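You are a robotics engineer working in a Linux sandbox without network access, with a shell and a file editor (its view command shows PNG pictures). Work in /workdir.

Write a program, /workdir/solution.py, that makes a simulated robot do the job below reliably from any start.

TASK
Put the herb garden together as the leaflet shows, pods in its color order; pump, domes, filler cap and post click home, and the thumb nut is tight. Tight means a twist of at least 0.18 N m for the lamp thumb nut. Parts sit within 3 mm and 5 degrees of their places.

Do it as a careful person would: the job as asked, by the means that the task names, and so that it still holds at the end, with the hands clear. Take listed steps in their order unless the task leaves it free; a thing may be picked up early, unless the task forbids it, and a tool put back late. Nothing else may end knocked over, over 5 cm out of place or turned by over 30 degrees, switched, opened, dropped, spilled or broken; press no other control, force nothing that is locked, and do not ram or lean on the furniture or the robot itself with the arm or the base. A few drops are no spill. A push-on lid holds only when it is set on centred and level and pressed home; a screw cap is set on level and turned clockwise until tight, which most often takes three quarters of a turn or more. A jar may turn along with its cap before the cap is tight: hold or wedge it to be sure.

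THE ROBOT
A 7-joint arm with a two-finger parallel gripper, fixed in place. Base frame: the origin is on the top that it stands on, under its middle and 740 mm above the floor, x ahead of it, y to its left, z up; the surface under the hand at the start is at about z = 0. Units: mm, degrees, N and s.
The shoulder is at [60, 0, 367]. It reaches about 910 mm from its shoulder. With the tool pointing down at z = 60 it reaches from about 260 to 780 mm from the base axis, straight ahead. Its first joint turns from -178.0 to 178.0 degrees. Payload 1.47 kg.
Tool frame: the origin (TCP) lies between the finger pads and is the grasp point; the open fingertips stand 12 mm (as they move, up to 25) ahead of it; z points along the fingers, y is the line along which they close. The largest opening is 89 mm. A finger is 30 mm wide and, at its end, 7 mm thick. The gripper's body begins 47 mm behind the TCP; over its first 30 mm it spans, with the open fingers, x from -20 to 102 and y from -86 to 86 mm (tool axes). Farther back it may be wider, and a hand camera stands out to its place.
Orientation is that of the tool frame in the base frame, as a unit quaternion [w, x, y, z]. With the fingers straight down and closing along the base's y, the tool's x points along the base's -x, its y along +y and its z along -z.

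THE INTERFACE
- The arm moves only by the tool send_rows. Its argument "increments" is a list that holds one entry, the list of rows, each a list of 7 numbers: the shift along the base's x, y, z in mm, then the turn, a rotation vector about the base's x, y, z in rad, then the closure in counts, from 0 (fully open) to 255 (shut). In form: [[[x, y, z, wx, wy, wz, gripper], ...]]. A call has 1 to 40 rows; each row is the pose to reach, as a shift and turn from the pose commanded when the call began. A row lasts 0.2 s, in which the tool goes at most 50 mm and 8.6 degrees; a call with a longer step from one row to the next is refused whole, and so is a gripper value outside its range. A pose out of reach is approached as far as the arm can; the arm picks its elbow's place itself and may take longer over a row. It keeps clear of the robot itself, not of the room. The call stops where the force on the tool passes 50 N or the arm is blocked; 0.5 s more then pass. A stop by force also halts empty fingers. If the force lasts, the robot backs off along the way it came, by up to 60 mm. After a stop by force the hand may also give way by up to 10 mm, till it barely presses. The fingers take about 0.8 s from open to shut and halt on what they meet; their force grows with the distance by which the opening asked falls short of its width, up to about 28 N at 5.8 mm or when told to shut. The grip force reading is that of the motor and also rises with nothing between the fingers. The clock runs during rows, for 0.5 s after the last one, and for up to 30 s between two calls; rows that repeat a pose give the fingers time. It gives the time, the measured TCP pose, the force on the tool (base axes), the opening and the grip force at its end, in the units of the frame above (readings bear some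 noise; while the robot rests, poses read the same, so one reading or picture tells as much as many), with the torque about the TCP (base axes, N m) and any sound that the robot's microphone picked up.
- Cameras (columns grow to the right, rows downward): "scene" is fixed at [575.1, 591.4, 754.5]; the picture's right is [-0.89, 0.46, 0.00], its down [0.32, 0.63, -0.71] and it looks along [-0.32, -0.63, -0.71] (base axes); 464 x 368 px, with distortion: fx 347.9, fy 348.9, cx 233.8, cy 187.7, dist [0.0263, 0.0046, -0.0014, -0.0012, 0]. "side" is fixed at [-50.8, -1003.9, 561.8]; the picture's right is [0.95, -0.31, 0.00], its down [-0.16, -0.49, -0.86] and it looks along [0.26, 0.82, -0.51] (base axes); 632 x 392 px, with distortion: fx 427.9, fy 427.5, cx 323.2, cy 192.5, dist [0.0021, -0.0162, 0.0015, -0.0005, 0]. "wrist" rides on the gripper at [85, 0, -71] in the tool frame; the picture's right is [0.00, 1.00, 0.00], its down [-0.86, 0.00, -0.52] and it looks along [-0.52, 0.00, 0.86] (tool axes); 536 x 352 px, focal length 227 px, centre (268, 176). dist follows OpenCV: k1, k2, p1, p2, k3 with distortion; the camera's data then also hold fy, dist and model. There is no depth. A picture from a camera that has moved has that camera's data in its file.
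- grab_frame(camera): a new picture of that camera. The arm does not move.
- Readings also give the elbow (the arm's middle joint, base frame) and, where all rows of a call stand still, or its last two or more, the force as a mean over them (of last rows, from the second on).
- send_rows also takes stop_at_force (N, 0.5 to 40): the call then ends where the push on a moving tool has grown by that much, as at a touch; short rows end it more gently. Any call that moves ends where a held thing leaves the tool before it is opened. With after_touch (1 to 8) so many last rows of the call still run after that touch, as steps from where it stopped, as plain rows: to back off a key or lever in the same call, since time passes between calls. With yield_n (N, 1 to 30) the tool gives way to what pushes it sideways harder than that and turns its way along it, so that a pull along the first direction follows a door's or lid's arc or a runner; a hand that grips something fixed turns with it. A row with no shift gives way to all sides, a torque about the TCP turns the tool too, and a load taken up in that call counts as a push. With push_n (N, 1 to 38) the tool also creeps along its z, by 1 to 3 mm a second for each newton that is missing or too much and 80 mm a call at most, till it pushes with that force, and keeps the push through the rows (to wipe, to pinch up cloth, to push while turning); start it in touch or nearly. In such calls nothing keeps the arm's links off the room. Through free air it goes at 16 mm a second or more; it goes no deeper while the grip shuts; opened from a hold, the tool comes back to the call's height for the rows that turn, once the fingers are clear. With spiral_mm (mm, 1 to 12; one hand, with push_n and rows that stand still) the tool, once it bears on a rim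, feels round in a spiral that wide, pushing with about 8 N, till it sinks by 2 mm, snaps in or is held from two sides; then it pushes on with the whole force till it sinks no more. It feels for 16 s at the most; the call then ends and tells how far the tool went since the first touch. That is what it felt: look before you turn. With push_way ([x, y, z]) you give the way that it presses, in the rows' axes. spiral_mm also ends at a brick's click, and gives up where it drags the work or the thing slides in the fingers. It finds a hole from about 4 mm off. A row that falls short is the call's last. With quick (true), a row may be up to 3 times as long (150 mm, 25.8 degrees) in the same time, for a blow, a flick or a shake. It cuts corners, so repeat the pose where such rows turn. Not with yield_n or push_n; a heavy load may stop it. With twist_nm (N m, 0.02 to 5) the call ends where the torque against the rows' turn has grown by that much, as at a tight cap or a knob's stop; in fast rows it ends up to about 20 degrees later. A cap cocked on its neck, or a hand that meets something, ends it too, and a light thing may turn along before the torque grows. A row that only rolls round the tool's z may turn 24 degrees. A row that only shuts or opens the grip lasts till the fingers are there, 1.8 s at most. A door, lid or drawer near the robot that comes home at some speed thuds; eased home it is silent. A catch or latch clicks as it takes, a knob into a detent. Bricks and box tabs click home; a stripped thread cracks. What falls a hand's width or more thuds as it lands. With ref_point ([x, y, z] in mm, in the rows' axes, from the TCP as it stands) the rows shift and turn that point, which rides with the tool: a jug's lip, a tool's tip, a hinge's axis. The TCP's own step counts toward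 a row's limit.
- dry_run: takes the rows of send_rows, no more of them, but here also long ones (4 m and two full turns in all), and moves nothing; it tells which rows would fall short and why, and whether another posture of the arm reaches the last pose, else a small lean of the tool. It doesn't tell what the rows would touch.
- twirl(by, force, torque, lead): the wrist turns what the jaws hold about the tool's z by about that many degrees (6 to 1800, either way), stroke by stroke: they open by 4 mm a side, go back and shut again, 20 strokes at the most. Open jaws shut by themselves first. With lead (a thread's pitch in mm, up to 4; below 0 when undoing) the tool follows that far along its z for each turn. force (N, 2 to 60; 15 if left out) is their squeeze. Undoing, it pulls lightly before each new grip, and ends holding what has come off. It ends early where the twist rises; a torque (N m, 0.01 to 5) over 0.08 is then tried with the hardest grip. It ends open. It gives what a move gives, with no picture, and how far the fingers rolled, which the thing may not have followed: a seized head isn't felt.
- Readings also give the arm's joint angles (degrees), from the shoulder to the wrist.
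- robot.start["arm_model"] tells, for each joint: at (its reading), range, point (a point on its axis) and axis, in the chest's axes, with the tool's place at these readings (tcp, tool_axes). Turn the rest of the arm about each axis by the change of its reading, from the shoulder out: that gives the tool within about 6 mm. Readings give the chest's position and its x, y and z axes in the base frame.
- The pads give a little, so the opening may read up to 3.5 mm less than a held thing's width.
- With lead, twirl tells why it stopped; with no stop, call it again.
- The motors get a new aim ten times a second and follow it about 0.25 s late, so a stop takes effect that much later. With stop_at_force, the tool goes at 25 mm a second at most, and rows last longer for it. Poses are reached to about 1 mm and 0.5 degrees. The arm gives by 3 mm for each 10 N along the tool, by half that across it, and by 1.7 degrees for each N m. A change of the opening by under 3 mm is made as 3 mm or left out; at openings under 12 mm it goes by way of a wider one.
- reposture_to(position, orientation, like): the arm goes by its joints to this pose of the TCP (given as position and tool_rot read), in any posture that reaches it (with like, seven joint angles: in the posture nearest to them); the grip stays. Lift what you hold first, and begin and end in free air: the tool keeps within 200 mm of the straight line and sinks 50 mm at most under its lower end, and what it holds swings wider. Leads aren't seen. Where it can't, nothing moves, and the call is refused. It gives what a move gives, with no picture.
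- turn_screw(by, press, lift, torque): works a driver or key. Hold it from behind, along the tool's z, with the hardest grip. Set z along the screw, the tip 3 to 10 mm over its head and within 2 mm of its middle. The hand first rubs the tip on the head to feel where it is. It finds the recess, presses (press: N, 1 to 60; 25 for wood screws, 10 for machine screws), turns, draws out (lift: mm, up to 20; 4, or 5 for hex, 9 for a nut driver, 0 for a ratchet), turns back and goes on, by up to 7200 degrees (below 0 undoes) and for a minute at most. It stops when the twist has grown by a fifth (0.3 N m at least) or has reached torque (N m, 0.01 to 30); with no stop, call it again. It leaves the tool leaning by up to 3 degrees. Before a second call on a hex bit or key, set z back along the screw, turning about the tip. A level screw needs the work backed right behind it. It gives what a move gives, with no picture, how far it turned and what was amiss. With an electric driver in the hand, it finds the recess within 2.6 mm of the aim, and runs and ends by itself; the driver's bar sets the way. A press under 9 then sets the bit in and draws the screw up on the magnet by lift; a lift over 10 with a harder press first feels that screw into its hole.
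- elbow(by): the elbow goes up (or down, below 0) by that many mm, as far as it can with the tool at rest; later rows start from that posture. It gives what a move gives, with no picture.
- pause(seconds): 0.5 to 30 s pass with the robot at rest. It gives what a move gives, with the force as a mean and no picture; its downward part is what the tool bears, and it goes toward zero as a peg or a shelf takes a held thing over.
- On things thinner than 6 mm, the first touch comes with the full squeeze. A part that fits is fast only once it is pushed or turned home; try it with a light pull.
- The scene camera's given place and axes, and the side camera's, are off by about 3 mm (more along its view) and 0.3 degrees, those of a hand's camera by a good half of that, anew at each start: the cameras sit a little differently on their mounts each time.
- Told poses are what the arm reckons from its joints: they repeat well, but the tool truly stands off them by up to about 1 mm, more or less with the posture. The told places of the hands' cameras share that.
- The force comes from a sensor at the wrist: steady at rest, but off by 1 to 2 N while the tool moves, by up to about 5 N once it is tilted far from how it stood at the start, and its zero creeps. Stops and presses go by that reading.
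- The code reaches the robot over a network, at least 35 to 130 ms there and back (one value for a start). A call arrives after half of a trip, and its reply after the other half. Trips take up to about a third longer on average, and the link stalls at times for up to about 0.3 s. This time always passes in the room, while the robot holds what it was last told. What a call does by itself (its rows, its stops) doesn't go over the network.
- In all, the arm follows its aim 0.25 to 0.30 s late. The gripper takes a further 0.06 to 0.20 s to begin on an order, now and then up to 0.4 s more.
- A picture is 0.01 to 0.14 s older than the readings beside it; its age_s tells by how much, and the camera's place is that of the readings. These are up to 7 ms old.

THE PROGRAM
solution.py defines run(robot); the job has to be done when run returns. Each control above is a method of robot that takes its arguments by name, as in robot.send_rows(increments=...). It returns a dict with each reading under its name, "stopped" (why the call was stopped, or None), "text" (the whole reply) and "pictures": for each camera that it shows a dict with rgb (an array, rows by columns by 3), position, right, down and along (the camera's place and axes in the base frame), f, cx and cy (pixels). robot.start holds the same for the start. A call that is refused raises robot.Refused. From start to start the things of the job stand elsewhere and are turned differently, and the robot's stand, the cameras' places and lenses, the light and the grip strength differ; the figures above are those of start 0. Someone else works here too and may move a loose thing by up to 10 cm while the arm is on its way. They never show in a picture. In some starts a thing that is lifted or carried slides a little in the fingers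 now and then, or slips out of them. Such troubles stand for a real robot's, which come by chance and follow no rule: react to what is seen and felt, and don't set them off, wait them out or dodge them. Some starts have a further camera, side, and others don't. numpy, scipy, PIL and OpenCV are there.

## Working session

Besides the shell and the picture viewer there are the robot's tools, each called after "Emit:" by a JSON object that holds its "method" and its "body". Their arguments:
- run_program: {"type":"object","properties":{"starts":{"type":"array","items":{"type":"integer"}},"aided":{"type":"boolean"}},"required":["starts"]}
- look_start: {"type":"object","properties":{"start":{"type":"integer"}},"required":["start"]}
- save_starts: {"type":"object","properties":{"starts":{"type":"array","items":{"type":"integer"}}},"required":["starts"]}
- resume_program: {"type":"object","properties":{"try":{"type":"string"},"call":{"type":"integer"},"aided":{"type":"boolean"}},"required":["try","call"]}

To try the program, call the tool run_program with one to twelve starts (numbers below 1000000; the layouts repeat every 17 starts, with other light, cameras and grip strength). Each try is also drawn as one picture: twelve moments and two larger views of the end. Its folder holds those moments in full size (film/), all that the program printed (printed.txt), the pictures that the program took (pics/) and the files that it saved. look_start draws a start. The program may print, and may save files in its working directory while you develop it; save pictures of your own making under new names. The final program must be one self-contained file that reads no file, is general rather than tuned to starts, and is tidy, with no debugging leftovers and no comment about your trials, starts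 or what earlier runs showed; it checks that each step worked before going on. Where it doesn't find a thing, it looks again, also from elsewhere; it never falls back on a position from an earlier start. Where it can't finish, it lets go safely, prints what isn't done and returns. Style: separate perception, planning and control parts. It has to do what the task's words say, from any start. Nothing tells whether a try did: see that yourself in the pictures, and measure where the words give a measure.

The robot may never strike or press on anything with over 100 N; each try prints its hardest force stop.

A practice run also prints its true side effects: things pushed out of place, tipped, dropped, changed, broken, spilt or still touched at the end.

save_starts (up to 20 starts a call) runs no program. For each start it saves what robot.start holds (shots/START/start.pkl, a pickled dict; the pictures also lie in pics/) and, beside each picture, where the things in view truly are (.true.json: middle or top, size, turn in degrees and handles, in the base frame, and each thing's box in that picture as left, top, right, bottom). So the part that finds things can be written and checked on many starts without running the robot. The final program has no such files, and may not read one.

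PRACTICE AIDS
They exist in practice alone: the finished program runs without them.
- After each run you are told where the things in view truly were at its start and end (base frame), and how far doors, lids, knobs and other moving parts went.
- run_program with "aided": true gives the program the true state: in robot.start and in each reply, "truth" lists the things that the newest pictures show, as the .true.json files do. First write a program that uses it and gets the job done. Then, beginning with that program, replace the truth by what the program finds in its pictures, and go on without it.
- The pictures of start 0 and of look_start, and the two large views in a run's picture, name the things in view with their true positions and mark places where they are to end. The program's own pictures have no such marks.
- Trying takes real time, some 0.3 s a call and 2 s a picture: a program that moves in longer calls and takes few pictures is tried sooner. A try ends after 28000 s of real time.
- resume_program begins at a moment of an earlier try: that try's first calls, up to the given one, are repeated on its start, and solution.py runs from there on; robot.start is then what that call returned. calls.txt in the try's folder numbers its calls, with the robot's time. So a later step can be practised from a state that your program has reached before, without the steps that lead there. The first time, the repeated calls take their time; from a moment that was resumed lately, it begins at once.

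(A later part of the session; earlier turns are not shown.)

```bash
cd /workdir && cat src/c_scene.py src/c_seek.py
```

```text
# ---- The whole scene --------------------------------------------------------

def table_outline(views):
    """Corners of the wooden top that the views show."""
    step, line = 10.0, np.arange(-1100.0, 1100.0, 10.0)
    places = np.stack(np.meshgrid(line, line, [0.0]), axis=-1)[:, :, 0]
    wood, seen = np.zeros((2, len(line), len(line)))
    for view in views:
        index = view.index(places)
        wood += view.fit_of(("wood",))[index]
        seen += view.open[index]
    mask = cv2.morphologyEx((wood > 0.5 * seen).astype(np.uint8), cv2.MORPH_OPEN, np.ones((5, 5), np.uint8))
    patches = cv2.findContours(mask, cv2.RETR_EXTERNAL, cv2.CHAIN_APPROX_SIMPLE)[0]
    if not patches:
        return None
    largest = max(map(cv2.contourArea, patches))
    outline = np.vstack([patch for patch in patches if cv2.contourArea(patch) > 0.25 * largest])
    return cv2.boxPoints(cv2.minAreaRect(outline)) * step + line[0]


def sides_of(corners):
    """Middle, inward normal and length of each side of a convex outline."""
    for a, b in zip(corners, np.roll(corners, 1, axis=0)):
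        normal = unit(np.array([a[1] - b[1], b[0] - a[0]]))
        yield (a + b) / 2, normal * np.sign((corners.mean(axis=0) - a) @ normal), np.linalg.norm(b - a)


class Scene:
    """What is known of the table: the fixtures, the loose parts, and the parts that are built in."""

    def __init__(self, outline):
        self.outline = outline
        self.top, self.stand = Thing(TABLE, np.eye(4)), Thing(STAND, np.eye(4))
        long_sides = sorted(sides_of(outline), key=lambda side: -side[2])[:2]
        middle, normal, _ = max(long_sides, key=lambda side: -side[0] @ side[1])
        wall = Thing(WALL, upright(*(middle + 5 * normal), 0, np.degrees(np.arctan2(normal[0], -normal[1]))))
        self.fixtures, self.loose, self.built = [self.top, self.stand, wall], [], []
        self.shunned = []       # tool poses at which something has gone wrong

    @property
    def things(self):
        return self.fixtures + self.loose + self.built

    @property
    def blinds(self):
        """The things that may hide others."""
        return [thing for thing in self.things if thing.kind not in (TABLE, WALL)]

    def without(self, part):
        """The scene less one part."""
        rest = copy.copy(self)
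        rest.loose, rest.built = ([thing for thing in things if thing is not part] for things in (self.loose, self.built))
        return rest

    def all_of(self, kind):
        return [thing for thing in self.things if thing.kind is kind]

    def loose_of(self, kind):
        return [part for part in self.loose if part.kind is kind]

    def first(self, kind):
        return next(iter(self.all_of(kind)), None)

    def lacking(self, kinds=tuple(KIT)):
        return [kind for kind in kinds if len(self.all_of(kind)) < KIT[kind]]

    def add(self, thing):
        if thing.kind is TANK:
            self.built.insert(0, thing)
        else:
            (self.loose if thing.kind.bands else self.fixtures).append(thing)
        if thing.kind is LEAFLET:
            self.fixtures.append(Thing(LEAFLET_PROP, thing.pose @ inverse(LEAFLET.stance)))

    def on_table(self, places, margin=0.0):
        """Which places lie inside the table's outline by at least the margin."""
        return np.all([(places[:, :2] - middle) @ normal > margin for middle, normal, _ in sides_of(self.outline)], axis=0)

    def vacant(self, places):
        """Those of some places that lie on the table, and that no known thing stands on."""
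        places = places[self.on_table(places, 5)]
        free = np.ones(len(places), bool)
        for thing in self.blinds:
            if thing.kind not in (RACK, HOLDER, *IN_HOLDER):
                near = free & (np.linalg.norm(places[:, :2] - thing.middle[:2], axis=1) < thing.kind.radius + 3)
                free[near] = thing.distance(places[near] + 8 * UP) > 3
        return places[free]


def credible(sighting):
    return sighting.match > 0.5 and sighting.fit.support > 0.3 and sighting.score > 1.08


def nearness(a, b):
    """Distance between two things; below 0 where they claim the same room."""
    return min(other.distance(carry(one.pose, one.kind.skin)).min() for one, other in ((a, b), (b, a)))


def gather(scene, kinds, views):
    """Looks for what the scene lacks of some kinds, standing on the table, and adds the most credible sightings."""
    sightings, added = [], []
    for kind in scene.lacking(kinds):
        sightings += search(template_of(kind), views, scene, KIT[kind] - len(scene.all_of(kind)) + 3)
    for sighting in sorted(filter(credible, sightings), key=lambda sighting: -sighting.score):
        if scene.lacking([sighting.thing.kind]) and all(nearness(sighting.thing, thing) > -2 for thing in added):
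            added.append(sighting.thing)
            scene.add(sighting.thing)


def best_of(kind, frames, views, others):
    """The one of some rough poses at which a kind lies best on the pictures' edges, with its support."""
    things = [Thing(kind, frame) for frame in frames]
    fits = [align([one], views_of(one, views), others, level_frame(one), level_doubt(one, 4, 5)) for one in things]
    return max(((fit.support, thing) for fit, thing in zip(fits, things)), key=lambda pair: pair[0], default=(0, None))


def find_rack(scene, views):
    """Finds the rack, which is as wooden as the table, by its row of dark holes."""
    holes = [hole.thing.pose[:2, 3] for hole in search(template_of(RACK_HOLE), views, scene, 14) if hole.score > 1]
    frames, pitch = [], RACK_PLACES[1] - RACK_PLACES[0]
    for a, b in itertools.combinations(holes, 2):
        if abs(np.linalg.norm(b - a) - pitch) < 4:
            heading = np.degrees(np.arctan2(*(b - a)[::-1]))
            frames += [upright(*a, 0, heading) @ upright(-x, 0) for x in RACK_PLACES[:3]]
    support, rack = best_of(RACK, frames, views, scene.blinds)
    if support > 0.3:
        scene.add(rack)


def find_holder(scene, views):
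    """Finds the gauge by its orange top, the post by its shiny top nearby, and the holder under the two."""
    best, found, post = 1.3, (), template_of(POST)
    for gauge in search(template_of(GAUGE), views, scene, 4)[:2]:
        frames = [gauge.thing.pose @ upright(0, 0, 0, yaw) @ inverse(IN_HOLDER[GAUGE]) for yaw in range(0, 360, 3)]
        places = np.array([frame[:3, 3] for frame in frames])
        matches = post.match(places, 0, post.sights(places, views, scene.blinds))
        frame = frames[matches.argmax()]
        group = [Thing(HOLDER, frame), Thing(POST, frame @ IN_HOLDER[POST]), gauge.thing]
        fit = align(group, views, scene.blinds, gauge.thing.pose, (1, 1, 0, 0, 0, 6))
        if gauge.score + matches.max() + fit.support > best:
            best, found = gauge.score + matches.max() + fit.support, group
    for thing in found:
        scene.add(thing)


def find_again(scene, group, views, held=()):
    """Follows a rigid group of things that may have been shoved some way; tells whether the views show it."""
    others = [*(thing for thing in scene.blinds if thing not in group), *held]
    centre, best, motion = pose(group[0].middle), 0.33, None
    for (x, y, _), yaw in itertools.product(grid_of(np.zeros(3), 120, 40), (0, -20, 20)):
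        start = centre @ upright(x, y, 0, yaw) @ inverse(centre)
        large = [Thing(thing.kind, start @ thing.pose) for thing in group if thing.kind.radius > 60]
        fit = align(large, views, others, level_frame(large[0]), (24, 24, 0, 0, 0, 11))
        if fit.count > 40 and fit.support > best:
            best, motion = fit.support, large[0].pose @ inverse(group[0].pose)
    for thing in group if motion is not None else ():
        thing.pose = motion @ thing.pose
    return motion is not None


def look_in_holder(scene, views):
    """Finds the gauge or the post back in the holder, wherever that has got to."""
    holder = scene.first(HOLDER)
    inside = [part for part in scene.loose if part.kind in IN_HOLDER and holder.distance(part.pose[None, :3, 3])[0] < 0]
    if find_again(scene, [holder, *inside], views):
        for kind in scene.lacking(IN_HOLDER):
            sighting = sight_again(scene, Thing(kind, holder.pose @ IN_HOLDER[kind]), views, 2.0)
            if present(sighting):
                scene.add(sighting.thing)


def rest_on_rack(scene, part, views):
    """A part that stands in one of the rack's holes stands on the rack's floor."""
    for rack in scene.all_of(RACK):
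        if part.pose[2, 3] < 1 and part.stands and rack.distance(part.pose[None, :3, 3] + 15 * UP)[0] < 0:
            part.pose = raised(part.pose, RACK_FLOOR)
            align([part], views_of(part, views), scene.blinds, level_frame(part), level_doubt(part, 5, 0))


def read_order(views, leaflet):
    """The pods' colours from left to right as the leaflet draws them, or None if they can't be made out."""
    shifts = grid_of(np.zeros(3), 7, 1.0)
    spots = carry(leaflet.pose, shifts[:, None, None] + LEAFLET_PODS[:, None] + grid_of(np.zeros(3), 2, 1.0))
    best, order = 0.45, None
    for view in views:
        index = view.index(spots)
        fits = {colour: view.fit_of((colour,))[index].mean(axis=2) for colour in POD_COLOURS}
        for colours in itertools.permutations(POD_COLOURS):
            each = np.array([fits[colour][:, place] for place, colour in enumerate(colours)])
            score = (0.5 * each.mean(axis=0) + 0.5 * np.sort(each, axis=0)[1]).max()
            if score > best:
                best, order = score, colours
    return order


def read_table(scene, views):
    """Adds to the scene what it lacks and the views show standing on the table."""
    gather(scene, LARGE, views)
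    if scene.lacking([HOLDER]):
        find_holder(scene, views)
    known = list(scene.loose)
    gather(scene, SMALL, views)
    if scene.lacking([RACK]):
        find_rack(scene, views)
    for part in scene.loose:
        if part not in known:
            rest_on_rack(scene, part, views)


# ---- Measuring again from close by ------------------------------------------

@functools.lru_cache(maxsize=None)
def fine_skin(kind):
    """Points close together on a kind, and the paint of each; the mouths of holes have none."""
    points, paints = kind.shape.skin(3.0)
    for x, y, radius, _ in kind.shape.bores:
        paints[np.hypot(points[:, 0] - x, points[:, 1] - y) < radius + 2] = None
    return points, paints


def paint_share(thing, views, others):
    """How much of what the views should show of a thing has its paints."""
    points, coats = fine_skin(thing.kind)
    every = len(points) // 1200 + 1
    points, coats, fits = carry(thing.pose, points[::every]), coats[::every], [np.zeros(1)]
    for view in views:
        shown = view.shows(points) & ~hidden_by([thing, *others], thing, points, view.eye)
        fits += [view.fit_of((coat,))[view.index(points[shown & (coats == coat)])] for coat in set(coats) - {None}]
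    return float(np.concatenate(fits).mean())


def sight_again(scene, thing, views, shift=4.0):
    """A new sighting of a thing near the place where it is known to be."""
    others, seen = [other for other in scene.blinds if other is not thing], Thing(thing.kind, thing.pose)
    fit = align([seen], views, others, level_frame(seen), level_doubt(seen, shift, shift))
    return Sighting(seen, paint_share(seen, views, others), fit)


def present(sighting, plain=0.75):
    """Whether a sighting bears out that a thing is where it was thought to be. Where its paints match plainly,
    fewer of its edges have to."""
    painted = sighting.match > 0.2 or sighting.thing.kind is POST
    return painted and sighting.fit.support > (0.3 if sighting.match > plain else 0.42)


def measure_garden(scene, base, point, views, held=(), shift=4.0):
    """Measures the built-in parts as one, then the base that takes the next part at a point.
    Tells whether the views bear out where they are."""
    others = [*(thing for thing in scene.blinds if thing not in scene.built), *held]
    before = [thing.pose for thing in scene.built]
    fit = align(scene.built, views, others, pose(point), (shift, shift, 0, 0, 0, shift / 3))
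    if fit.support < 0.25 or fit.count < 20:
        for thing, frame in zip(scene.built, before):
            thing.pose = frame
        return fit.count < 20
    if base is not scene.built[0]:
        align([base], views, others + scene.built, pose(point), (1, 1, 0, 0, 0, 0.4 if base.kind is DECK else 0))
    return True


def locate_garden(scene, point, views):
    """Measures the garden near a point, and seeks it round about if it is not where it was."""
    if not measure_garden(scene, scene.built[0], point, views):
        find_again(scene, scene.built, views)


def seated(scene, part, views):
    """Whether the views show a built-in part in its seat, and the deck lying level there."""
    locate_garden(scene, part.middle, views)
    if part.kind is DECK:
        seen = Thing(DECK, part.pose)
        align([seen], views, [thing for thing in scene.blinds if thing is not part], level_frame(seen), (2, 2, 4, 5, 2, 1))
        if lean_of(seen.pose) > 2.2:
            return False
    return present(sight_again(scene, part, views, 2.0))


class Load:
    """A part in the fingers: the pose at which it was gripped, and its edges as the camera saw them then."""

    def __init__(self, part, grip, view, others):
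        self.kind, self.grip, self.origin = part.kind, grip, part.pose
        self.attempts = self.refusals = 0       # how often it was offered to its seat, and could not be set down
        self.in_hand = self.gripped = inverse(view.tool) @ part.pose
        self.gripped[1, 3] -= (self.gripped @ grip.frame)[1, 3]
        seen = self.thing(view.tool)
        align([seen], [view], others, self._pads(view), (1.5, 0.5, 1.5, 0.5, 1.5, 0.5))
        self.likeness = likeness_of(seen, view, others)

    @staticmethod
    def _pads(view):
        """A frame between the pads whose y is the closing line and whose z points up."""
        closing = view.tool[:3, 1]
        across = unit(np.cross(closing, UP))
        return pose(carry(view.tool, (0, 0, 12)), np.c_[across, closing, np.cross(across, closing)])

    def thing(self, tool):
        return Thing(self.kind, tool @ self.in_hand)

    def follow(self, views):
        """Takes in how the part has slid since it was gripped. The more it would have had to move, and the less
        that goes with its weight, the better the views have to show it."""
        pads, views = inverse(views[0].tool) @ self._pads(views[0]), [view.from_tool() for view in views]
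        foot, offsets = self.gripped[:3, 3], carry(inverse(pads) @ self.gripped, self.kind.skin)
        swing = np.degrees(1.5 / np.hypot(offsets[:, 0], offsets[:, 2]).max())
        guesses = [(0, 0, (0.8, 0.4, 0.8, 0.3, swing, 0.3))]
        guesses += [(sink, 0, (0.8, 0.5, 5, 2 * swing + 2, swing, 0.3)) for sink in (4, 12, 19)]
        guesses += [(sink, pivot, (3, 0.5, 6, 1.5, 7, 0.3)) for sink in (0, 10) for pivot in (0, -13, 13)]
        best, slide = 0.25, np.eye(4)
        for sink, pivot, doubt in guesses:
            seen = Thing(self.likeness, pads @ nudge((0, 0, -sink, 0, pivot, 0)) @ inverse(pads))
            support = align([seen], views, [], pads, doubt).support
            x, y, z = (carry(seen.pose, foot) - foot) @ pads[:3, :3]
            score = support - 0.025 * np.hypot(x, y) - max(0.02 * z, -0.005 * z)
            if score > best:
                best, slide = score, seen.pose
        ray = unit(pads[:3, 3] - views[0].eye)      # a small slide along this line hardly shows, and is left out
        doubtful = np.clip((slide @ pads - pads)[:3, 3] @ ray, -1.2, 1.2) * ray
        self.in_hand = shifted(slide, -doubtful) @ self.gripped


# ---- Finding a part however it has fallen -----------------------------------

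class Clues:
    """Where one view shows some paints that the known things don't account for."""

    def __init__(self, view, scene, paints):
        self.view, self.eye, size = view, view.eye, view.open.shape
        pixels = np.indices(size)[::-1].reshape(2, -1).T
        rays = np.c_[(pixels - view.centre) / view.focal, np.ones(len(pixels))] @ view.camera[:3, :3].T
        over_table = scene.on_table(self.eye + rays * self.eye[2] / np.maximum(-rays[:, 2:], 1e-3)).reshape(size)
        known = np.where(over_table, view.fit_of(("lit wood",)), 1.0)
        self.depth = np.full(size, 1e4, np.float32)
        for thing in scene.blinds:
            points, coats = fine_skin(thing.kind)
            for coat in set(coats):
                spots, layer = carry(thing.pose, points[coats == coat]), np.full(size, 1e4, np.float32)
                np.minimum.at(layer, view.index(spots), np.linalg.norm(spots - self.eye, axis=1).astype(np.float32))
                layer = cv2.erode(layer, np.ones((5, 5), np.uint8))
                nearer = layer < self.depth
                self.depth[nearer] = layer[nearer]
                known[nearer] = view.fit_of((IN_SHADE.get(coat, coat),))[nearer] if coat else 1.0
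        each = np.array([view.fit_of((paint,)) * (1 - 0.7 * known) for paint in paints], np.float32)
        self.any = cv2.GaussianBlur(each.max(axis=0), (0, 0), 0.8)
        self.each = np.array([np.maximum(cv2.GaussianBlur(one, (0, 0), 0.8), 0.25 * self.any) for one in each])

    def sight(self, points):
        """The pixels that show the points, and which of the points nothing known hides."""
        index = self.view.index(points)
        return index, self.view.open[index] & (np.linalg.norm(points - self.eye, axis=-1) < self.depth[index] + 8)

    def around(self, corners):
        """How much of the paints shows just outside of the outlines of some sets of corners."""
        pixels, angles = self.view.project(corners), np.radians(np.arange(0, 360, 30))
        outermost = (pixels @ np.array([np.cos(angles), np.sin(angles)])).argmax(axis=1)
        starts = np.take_along_axis(pixels, outermost[..., None], axis=1)
        sides = np.roll(starts, -1, axis=1) - starts
        ring = (starts + 2.5 * unit(sides[..., ::-1] * (1, -1)))[:, :, None] + sides[:, :, None] * [[0.17], [0.5], [0.83]]
        ring = np.clip(ring + 0.5, 0, self.view.size - 1).astype(int)
        lengths = np.linalg.norm(sides, axis=2) + 1e-6
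        return (self.any[ring[..., 1], ring[..., 0]].mean(axis=2) * lengths).sum(axis=1) / lengths.sum(axis=1)


class Seeker:
    """Seeks a kind at any pose, by laying its paints on the clues of some views."""

    def __init__(self, scene, kind, views):
        self.scene, self.kind, self.rng = scene, kind, np.random.default_rng(len(views))
        points, coats = fine_skin(kind)
        paints = sorted(set(coats) - {None})
        counts = np.array([np.sum(coats == paint) for paint in paints]) ** 0.5
        chosen = [self.rng.choice(np.flatnonzero(coats == paint), int(90 * count / counts.sum()))
                  for paint, count in zip(paints, counts)]
        self.coats = np.concatenate([np.full(len(some), number) for number, some in enumerate(chosen)])
        spots = points[np.concatenate(chosen)]
        self.normals = unit(np.transpose([kind.shape.distance(spots + step) - kind.shape.distance(spots - step)
                                          for step in np.eye(3)]))
        self.spots = spots - kind.middle - 0.7 * self.normals
        outermost = {int((points @ way).argmax()) for way in self.rng.normal(size=(150, 3))}
        self.corners = points[sorted(outermost)] - kind.middle
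        self.clues = [Clues(view, scene, paints) for view in views]

    def hot_spots(self, centre, radius):
        """Places within a radius of a centre at which the views agree on the paints, and how well they do."""
        step = float(np.clip(radius / 70, 4, 8))
        places = grid_of(np.multiply(centre, (1, 1, 0)), radius, step)
        places, found = places[self.scene.on_table(places)], []
        for height in np.arange(6, 200, 1.5 * step):
            points, fitting, shown = places + height * UP, 0.0, 0.4
            for clues in self.clues:
                index, free = clues.sight(points)
                fitting, shown = fitting + free * clues.any[index], shown + free
            found.append(np.c_[points, fitting / shown - height / 4000][fitting > 0.2 * shown])
        found = np.vstack(found)
        return found[:, :3], found[:, 3]

    def rate(self, turns, middles, clues):
        """How well the part fits the clues at each of some poses."""
        spots, corners = (middles[:, None] + points @ turns.transpose(0, 2, 1) for points in (self.spots, self.corners))
        normals, total, weight = self.normals @ turns.transpose(0, 2, 1), 0.0, 0.3
        for clue in clues:
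            index, free = clue.sight(spots)
            facing = np.clip(dot(normals, unit(clue.eye - middles)[:, None]) + 0.2, 0, 0.7)
            shares = facing * free / facing.sum(axis=1, keepdims=True)
            seen = shares.sum(axis=1)
            total = total + (shares * clue.each[(self.coats, *index)]).sum(axis=1) - 0.6 * seen * clue.around(corners)
            weight = weight + seen
        return total / weight + np.minimum(corners[:, :, 2].min(axis=1) + 1, 0) / 25

    def climb(self, places, clues, leaning):
        """Poses near some places, at a rest or else leaning, at which the part fits the clues; best first."""
        rng, kind, tries, climbers = self.rng, self.kind, 2500, 24
        resting = np.array([rest[:3, :3] for rest in kind.rests])[rng.integers(len(kind.rests), size=tries)]
        leans = leaning * rng.normal(size=(tries, 3)) * rng.choice((0.25, 0.6, 2.0), (tries, 1))
        yaws = rng.uniform(0, 2 * np.pi, (tries, 1)) * UP
        turns = (Rotation.from_rotvec(yaws) * Rotation.from_rotvec(leans)).as_matrix() @ resting
        handles = rng.choice(self.spots, tries) * rng.uniform(0, 1, (tries, 1))
        middles = rng.choice(places, tries) - (turns @ handles[..., None])[..., 0]
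        best = np.argsort(-self.rate(turns, middles, clues))[:climbers]
        turns, middles = turns[best], middles[best]
        for size in np.geomspace(max(6, kind.radius / 5), 0.7, 26):
            steps = size * rng.normal(size=(climbers, 9, 6)) * (rng.random((climbers, 9, 6)) < 0.5)
            steps[:, 0] = 0
            spins = Rotation.from_rotvec(steps[..., 3:].reshape(-1, 3) * (leaning, leaning, 1) * 1.6 / kind.radius)
            turns = spins.as_matrix() @ np.repeat(turns, 9, axis=0)
            middles = (middles[:, None] + steps[..., :3]).reshape(-1, 3)
            ratings = self.rate(turns, middles, clues)
            best = 9 * np.arange(climbers) + ratings.reshape(climbers, 9).argmax(axis=1)
            turns, middles = turns[best], middles[best]
        frames = []
        for number in np.argsort(-ratings[best]):
            frame = pose(middles[number], turns[number]) @ pose(-kind.middle)
            if not any(alike(kind, frame, other) for other in frames):
                frames.append(frame)
        return frames

    def judge(self, part, fit, clues, leaning):
        """A sighting, marked down if the part would float, sink into something, or lean on nothing."""
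        rooms = [nearness(part, thing) for thing in self.scene.blinds if not far_apart(part, thing)] + [20.0]
        floor = carry(part.pose, fine_skin(part.kind)[0])[:, 2].min()
        doubt = np.clip(abs(min(floor, *rooms)) - 3, 0, 10) / 30 + leaning * np.clip(min(rooms), 3, 12) / 60
        fit.support *= fit.count / (fit.count + 8 * len(clues))
        return Sighting(part, self.rate(part.pose[None, :3, :3], part.middle[None], clues)[0] - doubt, fit)

    def polish(self, frame, clues, leaning):
        """The sightings that come of laying a rough pose on the edges."""
        kind, views, others = self.kind, [clue.view for clue in clues], self.scene.blinds
        part = Thing(kind, frame)
        for doubt in (3.0, 1.5) if leaning else ():
            lean = min(np.degrees(1.3 * doubt / kind.radius), 2 * doubt)
            twist = 4 * doubt if kind is POST else lean * (kind.period > 0)
            fit = align([part], views, others, part.pose @ pose(kind.middle), (doubt, doubt, doubt, lean, lean, twist))
        found = [self.judge(part, fit, clues, True)] if leaning else []
        level = at_rest(part, self.scene)
        if level:
            found.append(self.judge(level, align([level], views, others, level_frame(level), level_doubt(level, 3, 4)),
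                                    clues, False))
        return found

    def sightings(self, centre, radius, count):
        """The best sighting at each of up to so many likely places within a radius of a centre; best first."""
        places, heats = self.hot_spots(centre, radius)
        found = []
        while len(found) < count and len(places):
            hottest = places[heats.argmax()]
            near = np.linalg.norm(places - hottest, axis=1) < self.kind.radius + 15
            clues = sorted((clue for clue in self.clues if clue.sight(hottest)[1]),
                           key=lambda clue: np.linalg.norm(clue.eye - hottest))[:4]
            options = [sighting for leaning in (False, True)
                       for frame in self.climb(places[near & (heats > 0.6 * heats.max())], clues, leaning)[:6]
                       for sighting in self.polish(frame, clues, leaning)]
            found.append(max(options, key=lambda sighting: sighting.score))
            places, heats = places[~near], heats[~near]
        return sorted(found, key=lambda sighting: -sighting.score)


def right_way_round(scene, part, views):
    """A fallen post looks much the same end for end; only its edges tell which way round it lies."""
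    if part.kind is not POST or part.stands:
        return part
    frames = [part.pose @ pose(POST.middle + shift * UP, turn("x", flip)) @ pose(-POST.middle)
              for flip in (0, 180) for shift in (-13, 0, 13)]
    return best_of(POST, frames, views, scene.blinds)[1]


def far_apart(a, b):
    return np.linalg.norm(a.middle - b.middle) > a.kind.radius + b.kind.radius + 20


def alike(kind, a, b):
    """Whether two poses of a kind are much the same."""
    middle = pose(kind.middle)
    error = inverse(a @ middle) @ b @ middle
    twist = wrap(yaw_of(error), kind.period) if kind.period else 0
    return np.linalg.norm(error[:3, 3]) < 3 and lean_of(error) < np.degrees(5 / kind.radius) and abs(twist) < 12


def at_rest(part, scene):
    """The part set level on what is under it, if it lies nearly as it would rest there; else None."""
    rest = part.kind.rests[part.rest]
    ups = [(rest @ spin)[2, :3] for spin in part.kind.spins]
    if part.kind.period == 0:
        ups = [np.r_[np.hypot(*rest[2, :2]) * unit(part.pose[2, :2]), rest[2, 2]]]
    tip = np.cross(part.pose[:3, :3] @ max(ups, key=lambda up: up @ part.pose[2, :3]), UP)
    if np.linalg.norm(tip) > min(0.2, 7 / part.kind.radius):
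        return None
    centre = level_frame(part)
    level = Thing(part.kind, centre @ pose(rot=cv2.Rodrigues(tip)[0]) @ inverse(centre) @ part.pose)
    lowest = carry(level.pose, fine_skin(part.kind)[0])[:, 2].min()
    floors = [thing.pose[2, 3] + height for thing in scene.things if not far_apart(part, thing)
              for height in FLOORS.get(thing.kind, ())]
    drop = min((lowest - floor for floor in floors), key=abs)
    return Thing(part.kind, raised(level.pose, -drop)) if abs(drop) < 8 else None
```

```bash
cd /workdir && awk 'length>120 {print FILENAME":"FNR": "$0}' src/*.py; grep -n "spread" src/*.py | grep -v "^src/b_geom"; grep -n "HIGH_UP\b" src/*.py | head -3; sed -n '/def look_for/,/def measure/p' src/g_job.py
```

```text
src/b_kit.py:198: DECK = Kind("deck", deck_shape(), 360, [(heading, 12, x, FRONT_ROW, 16, 35) for heading in (0, 180) for x in (0, -16, 16)],
src/b_kit.py:213: POST = Kind("post", post_shape(), 90, [(0, 20, 0, 0, 144, 167)], [(0, 20, 0, 0, 95, 120)], [("y", 90)], upright(0, 0, 42))
src/b_kit.py:219: LEAFLET_PROP = Kind("leaflet's prop", Shape().box(LEAFLET_SIZE[0], 45, 0, 266, y=97).box(LEAFLET_SIZE[0], 75, 0, 130, y=38))
src/c_perc.py:294:             sights += [(Edges(view, Thing(OPEN_FINGERS, view.tool), [], True), finger_width, None) for view in views[::2]]
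src/c_perc.py:321:     """A kind in its stance, with its middle over the origin: spots that show its paints, and spots round it that don't."""
src/c_perc.py:452:         sightings.append(Sighting(thing, match, align([thing], views_of(thing, views), others, level_frame(thing), doubt)))
src/c_scene.py:54:         rest.loose, rest.built = ([thing for thing in things if thing is not part] for things in (self.loose, self.built))
src/c_scene.py:79:         return np.all([(places[:, :2] - middle) @ normal > margin for middle, normal, _ in sides_of(self.outline)], axis=0)
src/c_scene.py:274:         align([seen], views, [thing for thing in scene.blinds if thing is not part], level_frame(seen), (2, 2, 4, 5, 2, 1))
src/c_seek.py:39:         ring = (starts + 2.5 * unit(sides[..., ::-1] * (1, -1)))[:, :, None] + sides[:, :, None] * [[0.17], [0.5], [0.83]]
src/e_plan.py:224:         tools = [from_polar(a + (b - a) * share) for a, b in zip(corners, corners[1:]) for share in span(0, 1, 0.05)[1:]]
src/e_plan.py:274:     for heading, side, depth in itertools.product((0, 180), (0, -7, 7), (7, 2)) if kind.period == 0 and length < 70 else ():
src/e_plan.py:275:         frame = pose(kind.middle, turn("x", 90)) @ tool_pose((0, 0, 0), heading) @ pose((side, 0, depth - fingertip(length)))
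src/e_step.py:46:     pods = [Step(f"{colour} pod", PODS[colour], basket, (0, 0, 3.5), 53.5, 44) for colour, basket in zip(order, baskets)]
src/e_step.py:121:     spots = [spot for spot in free_spots(scene, part, part.kind.rests[part.rest], 2) if apart(spot.pose, part.pose) > 60]
src/g_job.py:222:         self.load, self.lost_at = Load(Thing(part.kind, part.pose @ stop.spin), grip, arm.look(), self.scene.blinds), None
src/c_perc.py:215:    spread = np.zeros_like(strengths)
src/c_perc.py:217:        spread = np.maximum(spread, np.roll(strengths, shift, axis=1) * np.exp(-0.5 * (shift / 2 / width) ** 2))
src/c_perc.py:218:    columns = np.clip(np.round(2 * (moves + reach)), 0, spread.shape[1] - 1).astype(int)
src/c_perc.py:219:    scores = spread[np.arange(len(gains)), columns].mean(axis=1)
src/c_perc.py:228:    def __init__(self, support=0.0, count=0, spread=np.inf):
src/c_perc.py:229:        self.support, self.count, self.spread = support, count, spread
src/d_kin.py:59:    middle, spread = np.arctan2(dot(side, hinge), dot(top, hinge)), np.arccos(np.clip(needed, -1, 1))
src/d_kin.py:60:    one, other = wrap(middle + spread, 2 * np.pi), wrap(middle - spread, 2 * np.pi)
src/e_plan.py:132:HIGH_UP = 320.0     # a height at which the open hand is over everything
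src/e_plan.py:223:        corners = [first, *(np.array([bearing, 470, HIGH_UP, share * first[3], 0, 0]) for share in (1, 0.3))]
src/g_job.py:58:            self.rise_to(HIGH_UP)
    def look_for(self, kind):
        """Looks for a part that the scene lacks: where it was lost, then over the whole table. Gives what is found."""
        scene, centre, views, known = self.scene, self.lost_at, [], list(self.scene.loose)
        self.lost_at = None
        if centre is not None:
            views = self.views_at(np.r_[centre[:2], 30], 350, 3, (-5, LOOK_DOWN, 10, -35))
            locate_garden(scene, scene.built[0].middle, views)
            self.pick_out(kind, views, centre, 300)
        for ring in (INNER_RING, *OUTER_RINGS):
            if scene.lacking([kind]):
                views = views[-12:] + self.views_from(ring)
                self.pick_out(kind, views)
        return [part for part in scene.loose if part.kind is kind and part not in known]

    # ---- Taking a part ----

    def measure(self, part):
```

```bash
cd /workdir && cat src/e_plan.py | sed -n '1,278p'
```

```text
# ---- Keeping clear ----------------------------------------------------------

def gap(a, b, limit):
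    """Distance between two things, as far as it is below the limit; below 0 where they overlap."""
    if np.linalg.norm(a.middle - b.middle) > a.kind.radius + b.kind.radius + limit:
        return limit
    for one, other in ((a, b), (b, a)):
        if one.kind.radius < 400:
            points = carry(inverse(other.pose) @ one.pose, one.kind.skin)
            points = points[((points > other.kind.low - limit) & (points < other.kind.high + limit)).all(axis=1)]
            if len(points):
                limit = max(min(limit, other.kind.shape.distance(points).min()), -3.0)
    return limit


class Hand:
    """The gripper at some opening, and the kind that it holds at some pose in the tool's frame."""

    def __init__(self, opening, kind=None, in_hand=None):
        self.opening, self.kind, self.in_hand = opening, kind, in_hand

    def gaps(self, tool, things, limit):
        """How far the gripper (first row) and what it holds (second row) are from each of the things."""
        bodies = [Thing(gripper_kind(round(self.opening)), tool)]
        if self.kind:
            bodies.append(Thing(self.kind, tool @ self.in_hand))
        return np.array([[gap(body, thing, limit) for thing in things] for body in bodies])


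def arm_gap(joints, things, limit=45.0):
    """Distance of the arm, in one posture or any of several, from the things, as far as it is below the limit."""
    middles, radii = map(np.concatenate, zip(*map(arm_balls, np.atleast_2d(joints))))
    for thing in things:
        points = carry(inverse(thing.pose), middles)
        beyond = np.maximum(thing.kind.low - points, points - thing.kind.high).max(axis=1)
        if (beyond - radii).min() < limit:
            limit = min(limit, (thing.kind.shape.distance(points) - radii).min())
    return limit


def strain_at(tool, opening, things, touching=()):
    """How awkward a pose is for the arm and the empty gripper; it may come very near to what it is touching."""
    strain, joints = easiest_posture(tool)
    if np.isfinite(strain):
        gaps = Hand(opening).gaps(tool, things, 16)[0]
        touched = np.array([thing in touching for thing in things])
        strain += squeeze(gaps[touched] - 0.3, 1e-6).sum() + 2 * squeeze(gaps[~touched] - 3, 13).sum()
    if np.isfinite(strain):
        strain += squeeze(arm_gap(drifts(tool, joints), things) - 5, 35)
    return float(strain)


def between(start, goal, step, degrees=7.0):
    """Poses along the straight way from one pose to another, without the first."""
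    shift, spin = goal[:3, 3] - start[:3, 3], rotvec(goal[:3, :3] @ start[:3, :3].T)
    count = int(max(np.linalg.norm(shift) / step, np.degrees(np.linalg.norm(spin)) / degrees)) + 1
    return [pose(start[:3, 3] + share * shift, cv2.Rodrigues(share * spin)[0] @ start[:3, :3])
            for share in np.arange(1, count + 1) / count]


def leaves_freely(corners, hand, things):
    """Whether a way that begins among things comes no nearer to any of them than it must."""
    first = hand.gaps(corners[0], things, 5)
    needed = np.where(first < -2, -np.inf, np.minimum(first - 0.8, 4))
    for start, goal in zip(corners, corners[1:]):
        strain, joints = easiest_posture(goal)
        if not np.isfinite(strain) or arm_gap(drifts(goal, joints), things) < 5:
            return False
        if any((hand.gaps(tool, things, 5) < needed).any() for tool in between(start, goal, 12)):
            return False
    return True


def way_out(tool, height, hand, things):
    """Corners of a way from a pose among things up into free air: straight up, or else first aside."""
    ways = [[height * UP], [-height * tool[:3, 2] / max(-tool[2, 2], 0.6)]]
    for lift, heading in itertools.product((14, 32), range(0, 360, 45)):
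        aside = 40 * turn("z", heading)[:, 0]
        ways.append([lift * UP, lift * UP + aside, height * UP + aside])
    return first_free([[shifted(tool, offset) for offset in way] for way in ways], tool, hand, things)


def first_free(ways, tool, hand, things):
    """The first of some ways that leads freely from a pose into free air; None if none does."""
    return next((way for way in ways
                 if hand.gaps(way[-1], things, 10).min() > 6 and leaves_freely([tool, *way], hand, things)), None)


def way_from_under(part, things, height):
    """Poses that lift, tip and draw a part out from under something that overhangs it, and then raise it; none if it
    can be lifted straight up."""
    things = [thing for thing in things if gap(part, thing, 200) < 200]
    centre = upright(*part.middle, yaw_of(part.pose))

    def pose_of(cell):
        return centre @ nudge(np.multiply(cell, (13, 13, 11, 5, 4, 5))) @ inverse(centre) @ part.pose

    def room(frames, among):
        return min((gap(Thing(part.kind, frame), thing, 14) for frame in frames for thing in among), default=14)

    def lift(frame):
        return between(frame, raised(frame, height), 14)

    @functools.lru_cache(maxsize=None)
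    def cost_of(cell):
        return 1 + 6 * float(squeeze(room([pose_of(cell)], things) - 4, 8))

    def cost_to_go(cell):
        points = carry(pose_of(cell), part.kind.skin)
        covered = np.mean([roof.hides(points, part.middle + 1e5 * UP, 9).mean() for roof in roofs])
        return 90 * np.sqrt(covered) + 1.5 * max(6 - cell[2], 0)

    roofs = [thing for thing in things if room(lift(part.pose), [thing]) < min(3, room([part.pose], [thing]) - 0.8)]
    moves = [*np.eye(6, dtype=int), *-np.eye(6, dtype=int)]
    queue, seen = [(0.0, 0.0, [(0, 0, 1, 0, 0, 0)])] if roofs else [], set()
    while queue and len(seen) < 20000:
        _, spent, cells = heapq.heappop(queue)
        last = pose_of(cells[-1])
        if room(lift(last), roofs) > 8 and room(lift(last), things) > 8:
            return [*(pose_of(np.add(a, b) / 2) for a, b in zip([cells[0], *cells], cells)), last, raised(last, height)]
        for cell in sorted({tuple((cells[-1] + move).tolist()) for move in moves} - seen):
            seen.add(cell)
            if np.isfinite(cost_of(cell)):
                heapq.heappush(queue, (spent + cost_of(cell) + cost_to_go(cell), spent + cost_of(cell), [*cells, cell]))
    return []


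# ---- Routes through free air ------------------------------------------------

HIGH_UP = 320.0     # a height at which the open hand is over everything


def to_polar(tool, roll):
    """A tool pose as bearing, range, height, twist and two leans about the arm's base; the twist lies near the roll."""
    x, y, z = tool[:3, 3] - SHOULDER * (1, 1, 0)
    bearing = np.degrees(np.arctan2(y, x))
    local = turn("z", -bearing) @ tool[:3, :3]
    lean = unit(np.cross(-UP, local[:, 2])) * np.arccos(np.clip(-local[2, 2], -1, 1))
    level = cv2.Rodrigues(-lean)[0] @ local
    twist = roll + wrap(-np.degrees(np.arctan2(level[1, 0], level[0, 0])) - roll)
    return np.array([bearing, np.hypot(x, y), z, twist, *np.degrees(lean[:2])])


def from_polar(polar):
    bearing, radius, z, twist, *lean = polar
    local = nudge((radius, 0, z, *lean, 0)) @ tool_pose((0, 0, 0), 180 - twist)
    return upright(SHOULDER[0], SHOULDER[1], 0, bearing) @ local


def posture_near(polar):
    """Joint angles for a polar pose, moved in or out as little as is needed to reach it with ease."""
    for shift in (0, -25, 25, -50, 50, -90, 90, -140):
        strain, joints = easiest_posture(from_polar(polar + (0, shift, 0, 0, 0, 0)))
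        if strain < 1.5:
            return joints
    return None


def joint_line(start, goal):
    """Postures along the straight way between two, without the first."""
    levers = np.array([600, 600, 300, 400, 200, 200, 200])
    count = int(np.linalg.norm(np.radians(goal - start) * levers) / 25) + 1
    return [start + (goal - start) * k / count for k in range(1, count + 1)]


def detours(first, last):
    """Polar poses to pass between two ends, ever higher and wider round the arm's column."""
    low = min(first[2], last[2])
    options = itertools.product(range(0, int(max(540 - low, 1)), 40), (0, 70, 150), (None, 0, 1))
    for climb, bulge, turning in sorted(options, key=lambda o: o[0] + o[1] + 60 * (o[2] is not None)):
        above = [np.r_[end[:2], max(end[2], low + climb), end[3:]] for end in (first, last)]
        out = [np.r_[end[0], max(end[1], min(end[1] + bulge, 480)), end[2:]] for end in above]
        across = list(out)
        if turning is not None:
            across.insert(1, np.r_[out[turning][:3], out[1 - turning][3:]])
        corners = [first, above[0], *across, above[1], last]
        vias = [a + (b - a) * share for a, b in zip(corners, corners[1:]) if np.abs(b - a).max() > 8
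                for share in span(0, 1, 75 / max(abs(b[0] - a[0]), 1))[1:]]
        yield vias[:-1]


def route(joints, goal, hand, things):
    """Postures that lead through free air to a tool pose, as low as is safe; None if there are none."""
    strain, final = easiest_posture(goal)
    if not np.isfinite(strain):
        return None
    start = forward(joints)[3]
    ends = [(tool[:3, 3], hand.gaps(tool, things, 25).min(), arm_gap(angles, things))
            for tool, angles in ((start, joints), (goal, final))]

    def shortfall(stations, worst):
        """By how much a route falls short of the room that it should have; gives up beyond the worst."""
        passed = [angles for a, b in zip([joints, *stations], stations) for angles in joint_line(a, b)]
        short = 0.0
        for angles in passed[3::4] + passed[1::4] + passed[::2]:
            tool = forward(angles)[3]
            wanted = min(22, *(room - 1.5 + 0.15 * np.linalg.norm(tool[:3, 3] - place) for place, room, _ in ends))
            room = hand.gaps(tool, things, 25).min()
            if room < min(wanted, 5) or arm_gap(angles, things) < min(8, ends[0][2] - 2, ends[1][2] - 2):
                return np.inf
            short = max(short, wanted - room)
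            if short >= worst:
                break
        return short

    best, worst = None, np.inf
    for number, vias in enumerate(detours(to_polar(start, joints[6]), to_polar(goal, final[6]))):
        stations = [*map(posture_near, vias), final]
        short = shortfall(stations, worst) if all(angles is not None for angles in stations) else np.inf
        if short < worst:
            best, worst = stations, short
        if worst <= max(0, number - 30) / 6:
            break
    return best


def way_to_ease(joints, hand, things):
    """Tool poses that lead high up and well out from the column, where an arm that has wound itself up eases."""
    first = to_polar(forward(joints)[3], joints[6])
    for bearing in first[0] + np.array([0, -30, 30, -60, 60]):
        corners = [first, *(np.array([bearing, 470, HIGH_UP, share * first[3], 0, 0]) for share in (1, 0.3))]
        tools = [from_polar(a + (b - a) * share) for a, b in zip(corners, corners[1:]) for share in span(0, 1, 0.05)[1:]]
        if all(hand.gaps(tool, things, 10).min() > 8 for tool in tools):
            return tools
    return []


# ---- Grips ------------------------------------------------------------------

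FULL_OPENING = 88.0
LIFT = 85.0         # how high a part is lifted before it travels

TILTS = (0, 12, -12, 22, -22, 32, -32)
STEEP_TILTS = (*TILTS, 45, -45, 56, -56)
ALL_TILTS = (*STEEP_TILTS, 76, -76, 90, -90, 104, -104, 124, -124, 135, -135, 148, -148, 180)

# Where a part that would hide its seat from the camera waits instead, from the place over the seat.
PEEKS = {DECK: ((0, 70, 15), (0, -85, 15)), LAMP: ((45, 0, 5), (-45, 0, 5))}


class Grip:
    """A way to hold a kind: the tool's pose in the kind's frame, the width between the jaws, and its drawback.
    Jaws that turn the part as they shut may end at a lesser width."""

    def __init__(self, frame, width, drawback, least=None):
        self.frame, self.width, self.drawback, self.least = frame, width, drawback, least or width
        self.wide, self.loose = min(width + 16, FULL_OPENING), width + 8


@functools.lru_cache(maxsize=None)
def grips_of(kind, tilts, spares=False):
    """Grips on a kind's bands with the tool tilted about its closing line."""
    grips = []
    for (heading, width, x, y, low, high), tilt in itertools.product([*kind.bands, *kind.spares * spares], tilts):
        half, tip, steep = (high - low) / 2, fingertip(width), abs(tilt) > 40
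        band = np.c_[np.full(21, x), np.full(21, y), np.linspace(low, high, 21)]
        depths = np.arange(max(half, 12 * steep), -half, -2.5)[:5]
        for side, depth in itertools.product((0, -7, 7) if tilt else (0,), depths):
            frame = tool_pose(band[10], heading, tilt) @ pose((-side, 0, depth - tip))
            on_pad = carry(inverse(frame), band)
            share = np.mean((np.abs(on_pad[:, 0]) < 13) & (on_pad[:, 2] < tip + 0.1))
            jaws = Thing(gripper_kind(width + 2), frame)
            if 2 * half * share >= 5 and gap(jaws, Thing(kind, np.eye(4)), 2) > 0.5:
                off_centre = abs(side) / 40 + abs(x) / 16
                grips.append(Grip(frame, width, 2.5 * (1 - share) ** 2 + off_centre + steep * max(7 - depth, 0) / 8))
    return grips + end_grips(kind) * spares


def end_grips(kind):
    """Grips from end to end on a short round kind, for when it has rolled up against something."""
    length, grips = round(kind.high[2] - kind.low[2]), []
    for heading, side, depth in itertools.product((0, 180), (0, -7, 7), (7, 2)) if kind.period == 0 and length < 70 else ():
        frame = pose(kind.middle, turn("x", 90)) @ tool_pose((0, 0, 0), heading) @ pose((side, 0, depth - fingertip(length)))
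        grips.append(Grip(frame, length, 2 + abs(side) / 20 + (7 - depth) / 10))
    return grips
```

```bash
cd /workdir && cat runs/0{26,30,31,32,33,34,35,39,40,42}_start*/printed.txt 2>/dev/null | sed -E 's/(basket|dome) [0-9]/\1/; s/(green|purple|yellow|red) pod/pod/; s/[0-9.]+ mm/N mm/g' | cut -c1-100 | sort | uniq -c | sort -k2 | head -70; ls -d runs/0{26,30,31,32,33,34,35,39,40,42}_start* | wc -l
```

```text
      4   slope = wrap(np.arctan2(above, across) + side * np.arccos(rounding / np.hypot(across, above)), 2 *
      1 CRASH
      2 Not done: deck, basket, basket 2, basket 3, basket 4, pod, purple pod, yellow pod, red pod, dome 1, 
      1 Not done: pod, dome, dome 2, dome 3, dome 4, gauge, filler cap, post, lamp, thumb nut.
      1 Not done: post, lamp, thumb nut.
      1 Not done: pump, deck, basket, basket 2, basket 3, basket 4, pod, purple pod, yellow pod, red pod, do
     42 The herb garden is put together.
      1 True None [  73.   52. -101.  114.   51.   84.  141.] [ -5. 470. 320. 178.   0.  -0.]
      1 True None [  94.   59. -118.  134.   49.   86.  136.] [ -4. 360. 320. 179.   0.  -0.]
      1 True None [ 76.  38. -96. 115.  39.  74.  87.] [ -4. 470. 320. 116.  -0.   0.]
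      1 True None [ 80.  22. -93. 117.  24.  66.  35.] [ -5. 470. 320.  53.   1.  -0.]
      1 [ -5. 250. 320. 178.  -0.   0.] [ 110.   73. -135.  151.   43.   94.  133.]
      1 [-81.   1.  77. 118.  -1.  62.  54.]
      1 [109.5, 72.8, -134.6, 151.3, 42.9, 93.7, 132.6] [309.6, -19.7, 320.3] [-0.001, 0.026, 1.0, 0.0]
      7 basket: the jaws shut to N mm instead of N mm
      3 basket: the part has left the fingers
      1 basket: the part is not where it was
      1 deck: no part for it can be found and reached
      2 deck: the deck does not go into the tank
      4 deck: the fingers met something on their way to the part
      7 deck: the garden is not where it was
     12 deck: there is no free way
      4 deck: there is no room to set the part down
      1 dome: the jaws shut to N mm instead of N mm
      1 dome: the part does not click and stands N mm above its seat
      3 dome: the part has left the fingers
      1 dome: the part is not where it was
      2 dome: the part stops N mm above its seat
      2 failed: ['deck', 'post']
      1 failed: ['gauge', 'filler cap', 'post']
      1 failed: ['gauge', 'post']
      1 failed: ['pod', 'purple pod']
      1 failed: ['post']
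      1 failed: ['pump', 'filler cap', 'post']
      1 failed: []
      1 filler cap: the part stops N mm above its seat
      2 gauge: the part is not where it was
      1 gauge: the part stops N mm above its seat
      2 lamp: the arm fell short of its way (the arm was blocked (arm near the robot's body); the commanded 
      3 lamp: the fingers met something on their way to the part
      1 lamp: the jaws shut to N mm instead of N mm
      1 lamp: the part has left the fingers
      1 lamp: the part is not where it was
     11 pod: no part for it can be found and reached
      4 pod: the part has left the fingers
      7 post: no part for it can be found and reached
      1 post: the part meets something on its way down
     10 post: the part stops N mm above its seat
      1 pump: the fingers met something on their way to the part
      2 pump: the jaws shut to N mm instead of N mm
      4 pump: the part has left the fingers
      1 pump: the part is not seen in its seat
      9 pump: the part is not where it was
      4 solution.py:196: RuntimeWarning: invalid value encountered in arccos
      3 standing down: there is no room to set the part down
61
```

```bash
cd /workdir && grep -l "gauge: the part is not where" runs/0*_start*/printed.txt; for d in $(grep -l "gauge: the part is not where" runs/0*_start*/printed.txt); do D=$(dirname $d); grep -B6 -A14 "PRINT gauge: the part is not where" $D/log.txt | cut -c1-150 | head -24; echo; done
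```

```text
runs/034_start63/printed.txt
[ 916 2501]   feel False off [ 0.4 -0.5  6.6] z158.9 F[0. 1. 1.] w0.0 : the force on the
[ 925 2525]    reply snap None w 0.0 
[ 926 2528]   bear 40.0 k4.1 moved [-0.5  0.6 -1.3] [[1,2,4],[0,0,7],[-1,3,11],[-2,3,15],[-1,3,17],[-2,4,21],[-2,4,23],[-3,5,26],[0,1,1]]
[ 928 2531]   top 0.3 True
[ 928 2538] plan gauge ('1.6 tilt 22 at', [396.0, -534.0], '', 'lean 0')
[ 942 2548]   sight pic 82 gauge m0.52 s0.35 n84 d [ 0.3 -0.1] 0.0
[ 942 2548] PRINT gauge: the part is not where it was
[ 942 2548]  look_for gauge [ 395.9 -534.1   57.3]
[ 956 2560]   garden pic 85 True s0.50 n357 tank [-0.3  0. ] -0.1 base [-0.3  0. ]
[ 956 2570]   find_again holder False [0. 0. 0.]
[ 956 2576]    cand pic 85 3 views gauge m0.36 s0.23 [ 300. -280.  138.] lean 85
[ 956 2576]    cand pic 85 3 views gauge m0.44 s0.06 [ 556. -376.   10.] lean 85
[ 956 2576]    cand pic 85 3 views gauge m0.20 s0.21 [ 312. -306.  126.] lean 91
[ 988 2600]    cand pic 88 6 views gauge m0.10 s0.08 [ 272. -237.  120.] lean 162
[ 988 2600]    cand pic 88 6 views gauge m-0.02 s0.13 [ 276. -293.  125.] lean 159
[1012 2648]   find_again holder True [-0.  -0.2 -0. ]
[1012 2648]   sight pic 95 gauge m0.34 s0.50 n402 d [ 0.3 -0.1] 0.0
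[1012 2648]  looked; lack []
[1012 2659] plan gauge ('2.0 tilt 32 at', [396.0, -534.0], '', 'lean 0')
[1052 2683]   sight pic 96 gauge m0.52 s0.37 n85 d [-1.4 -0.2] 0.0
[1052 2683] PRINT gauge: the part is not where it was
[1052 2683]  look_for gauge [ 396.1 -534.4   57.3]
[1067 2696]   garden pic 99 True s0.53 n348 tank [ 0.2 -0.1] -0.1 base [ 0.2 -0.1]
[1067 2706]   find_again holder True [ 0.3 -0.1 -0. ]
```

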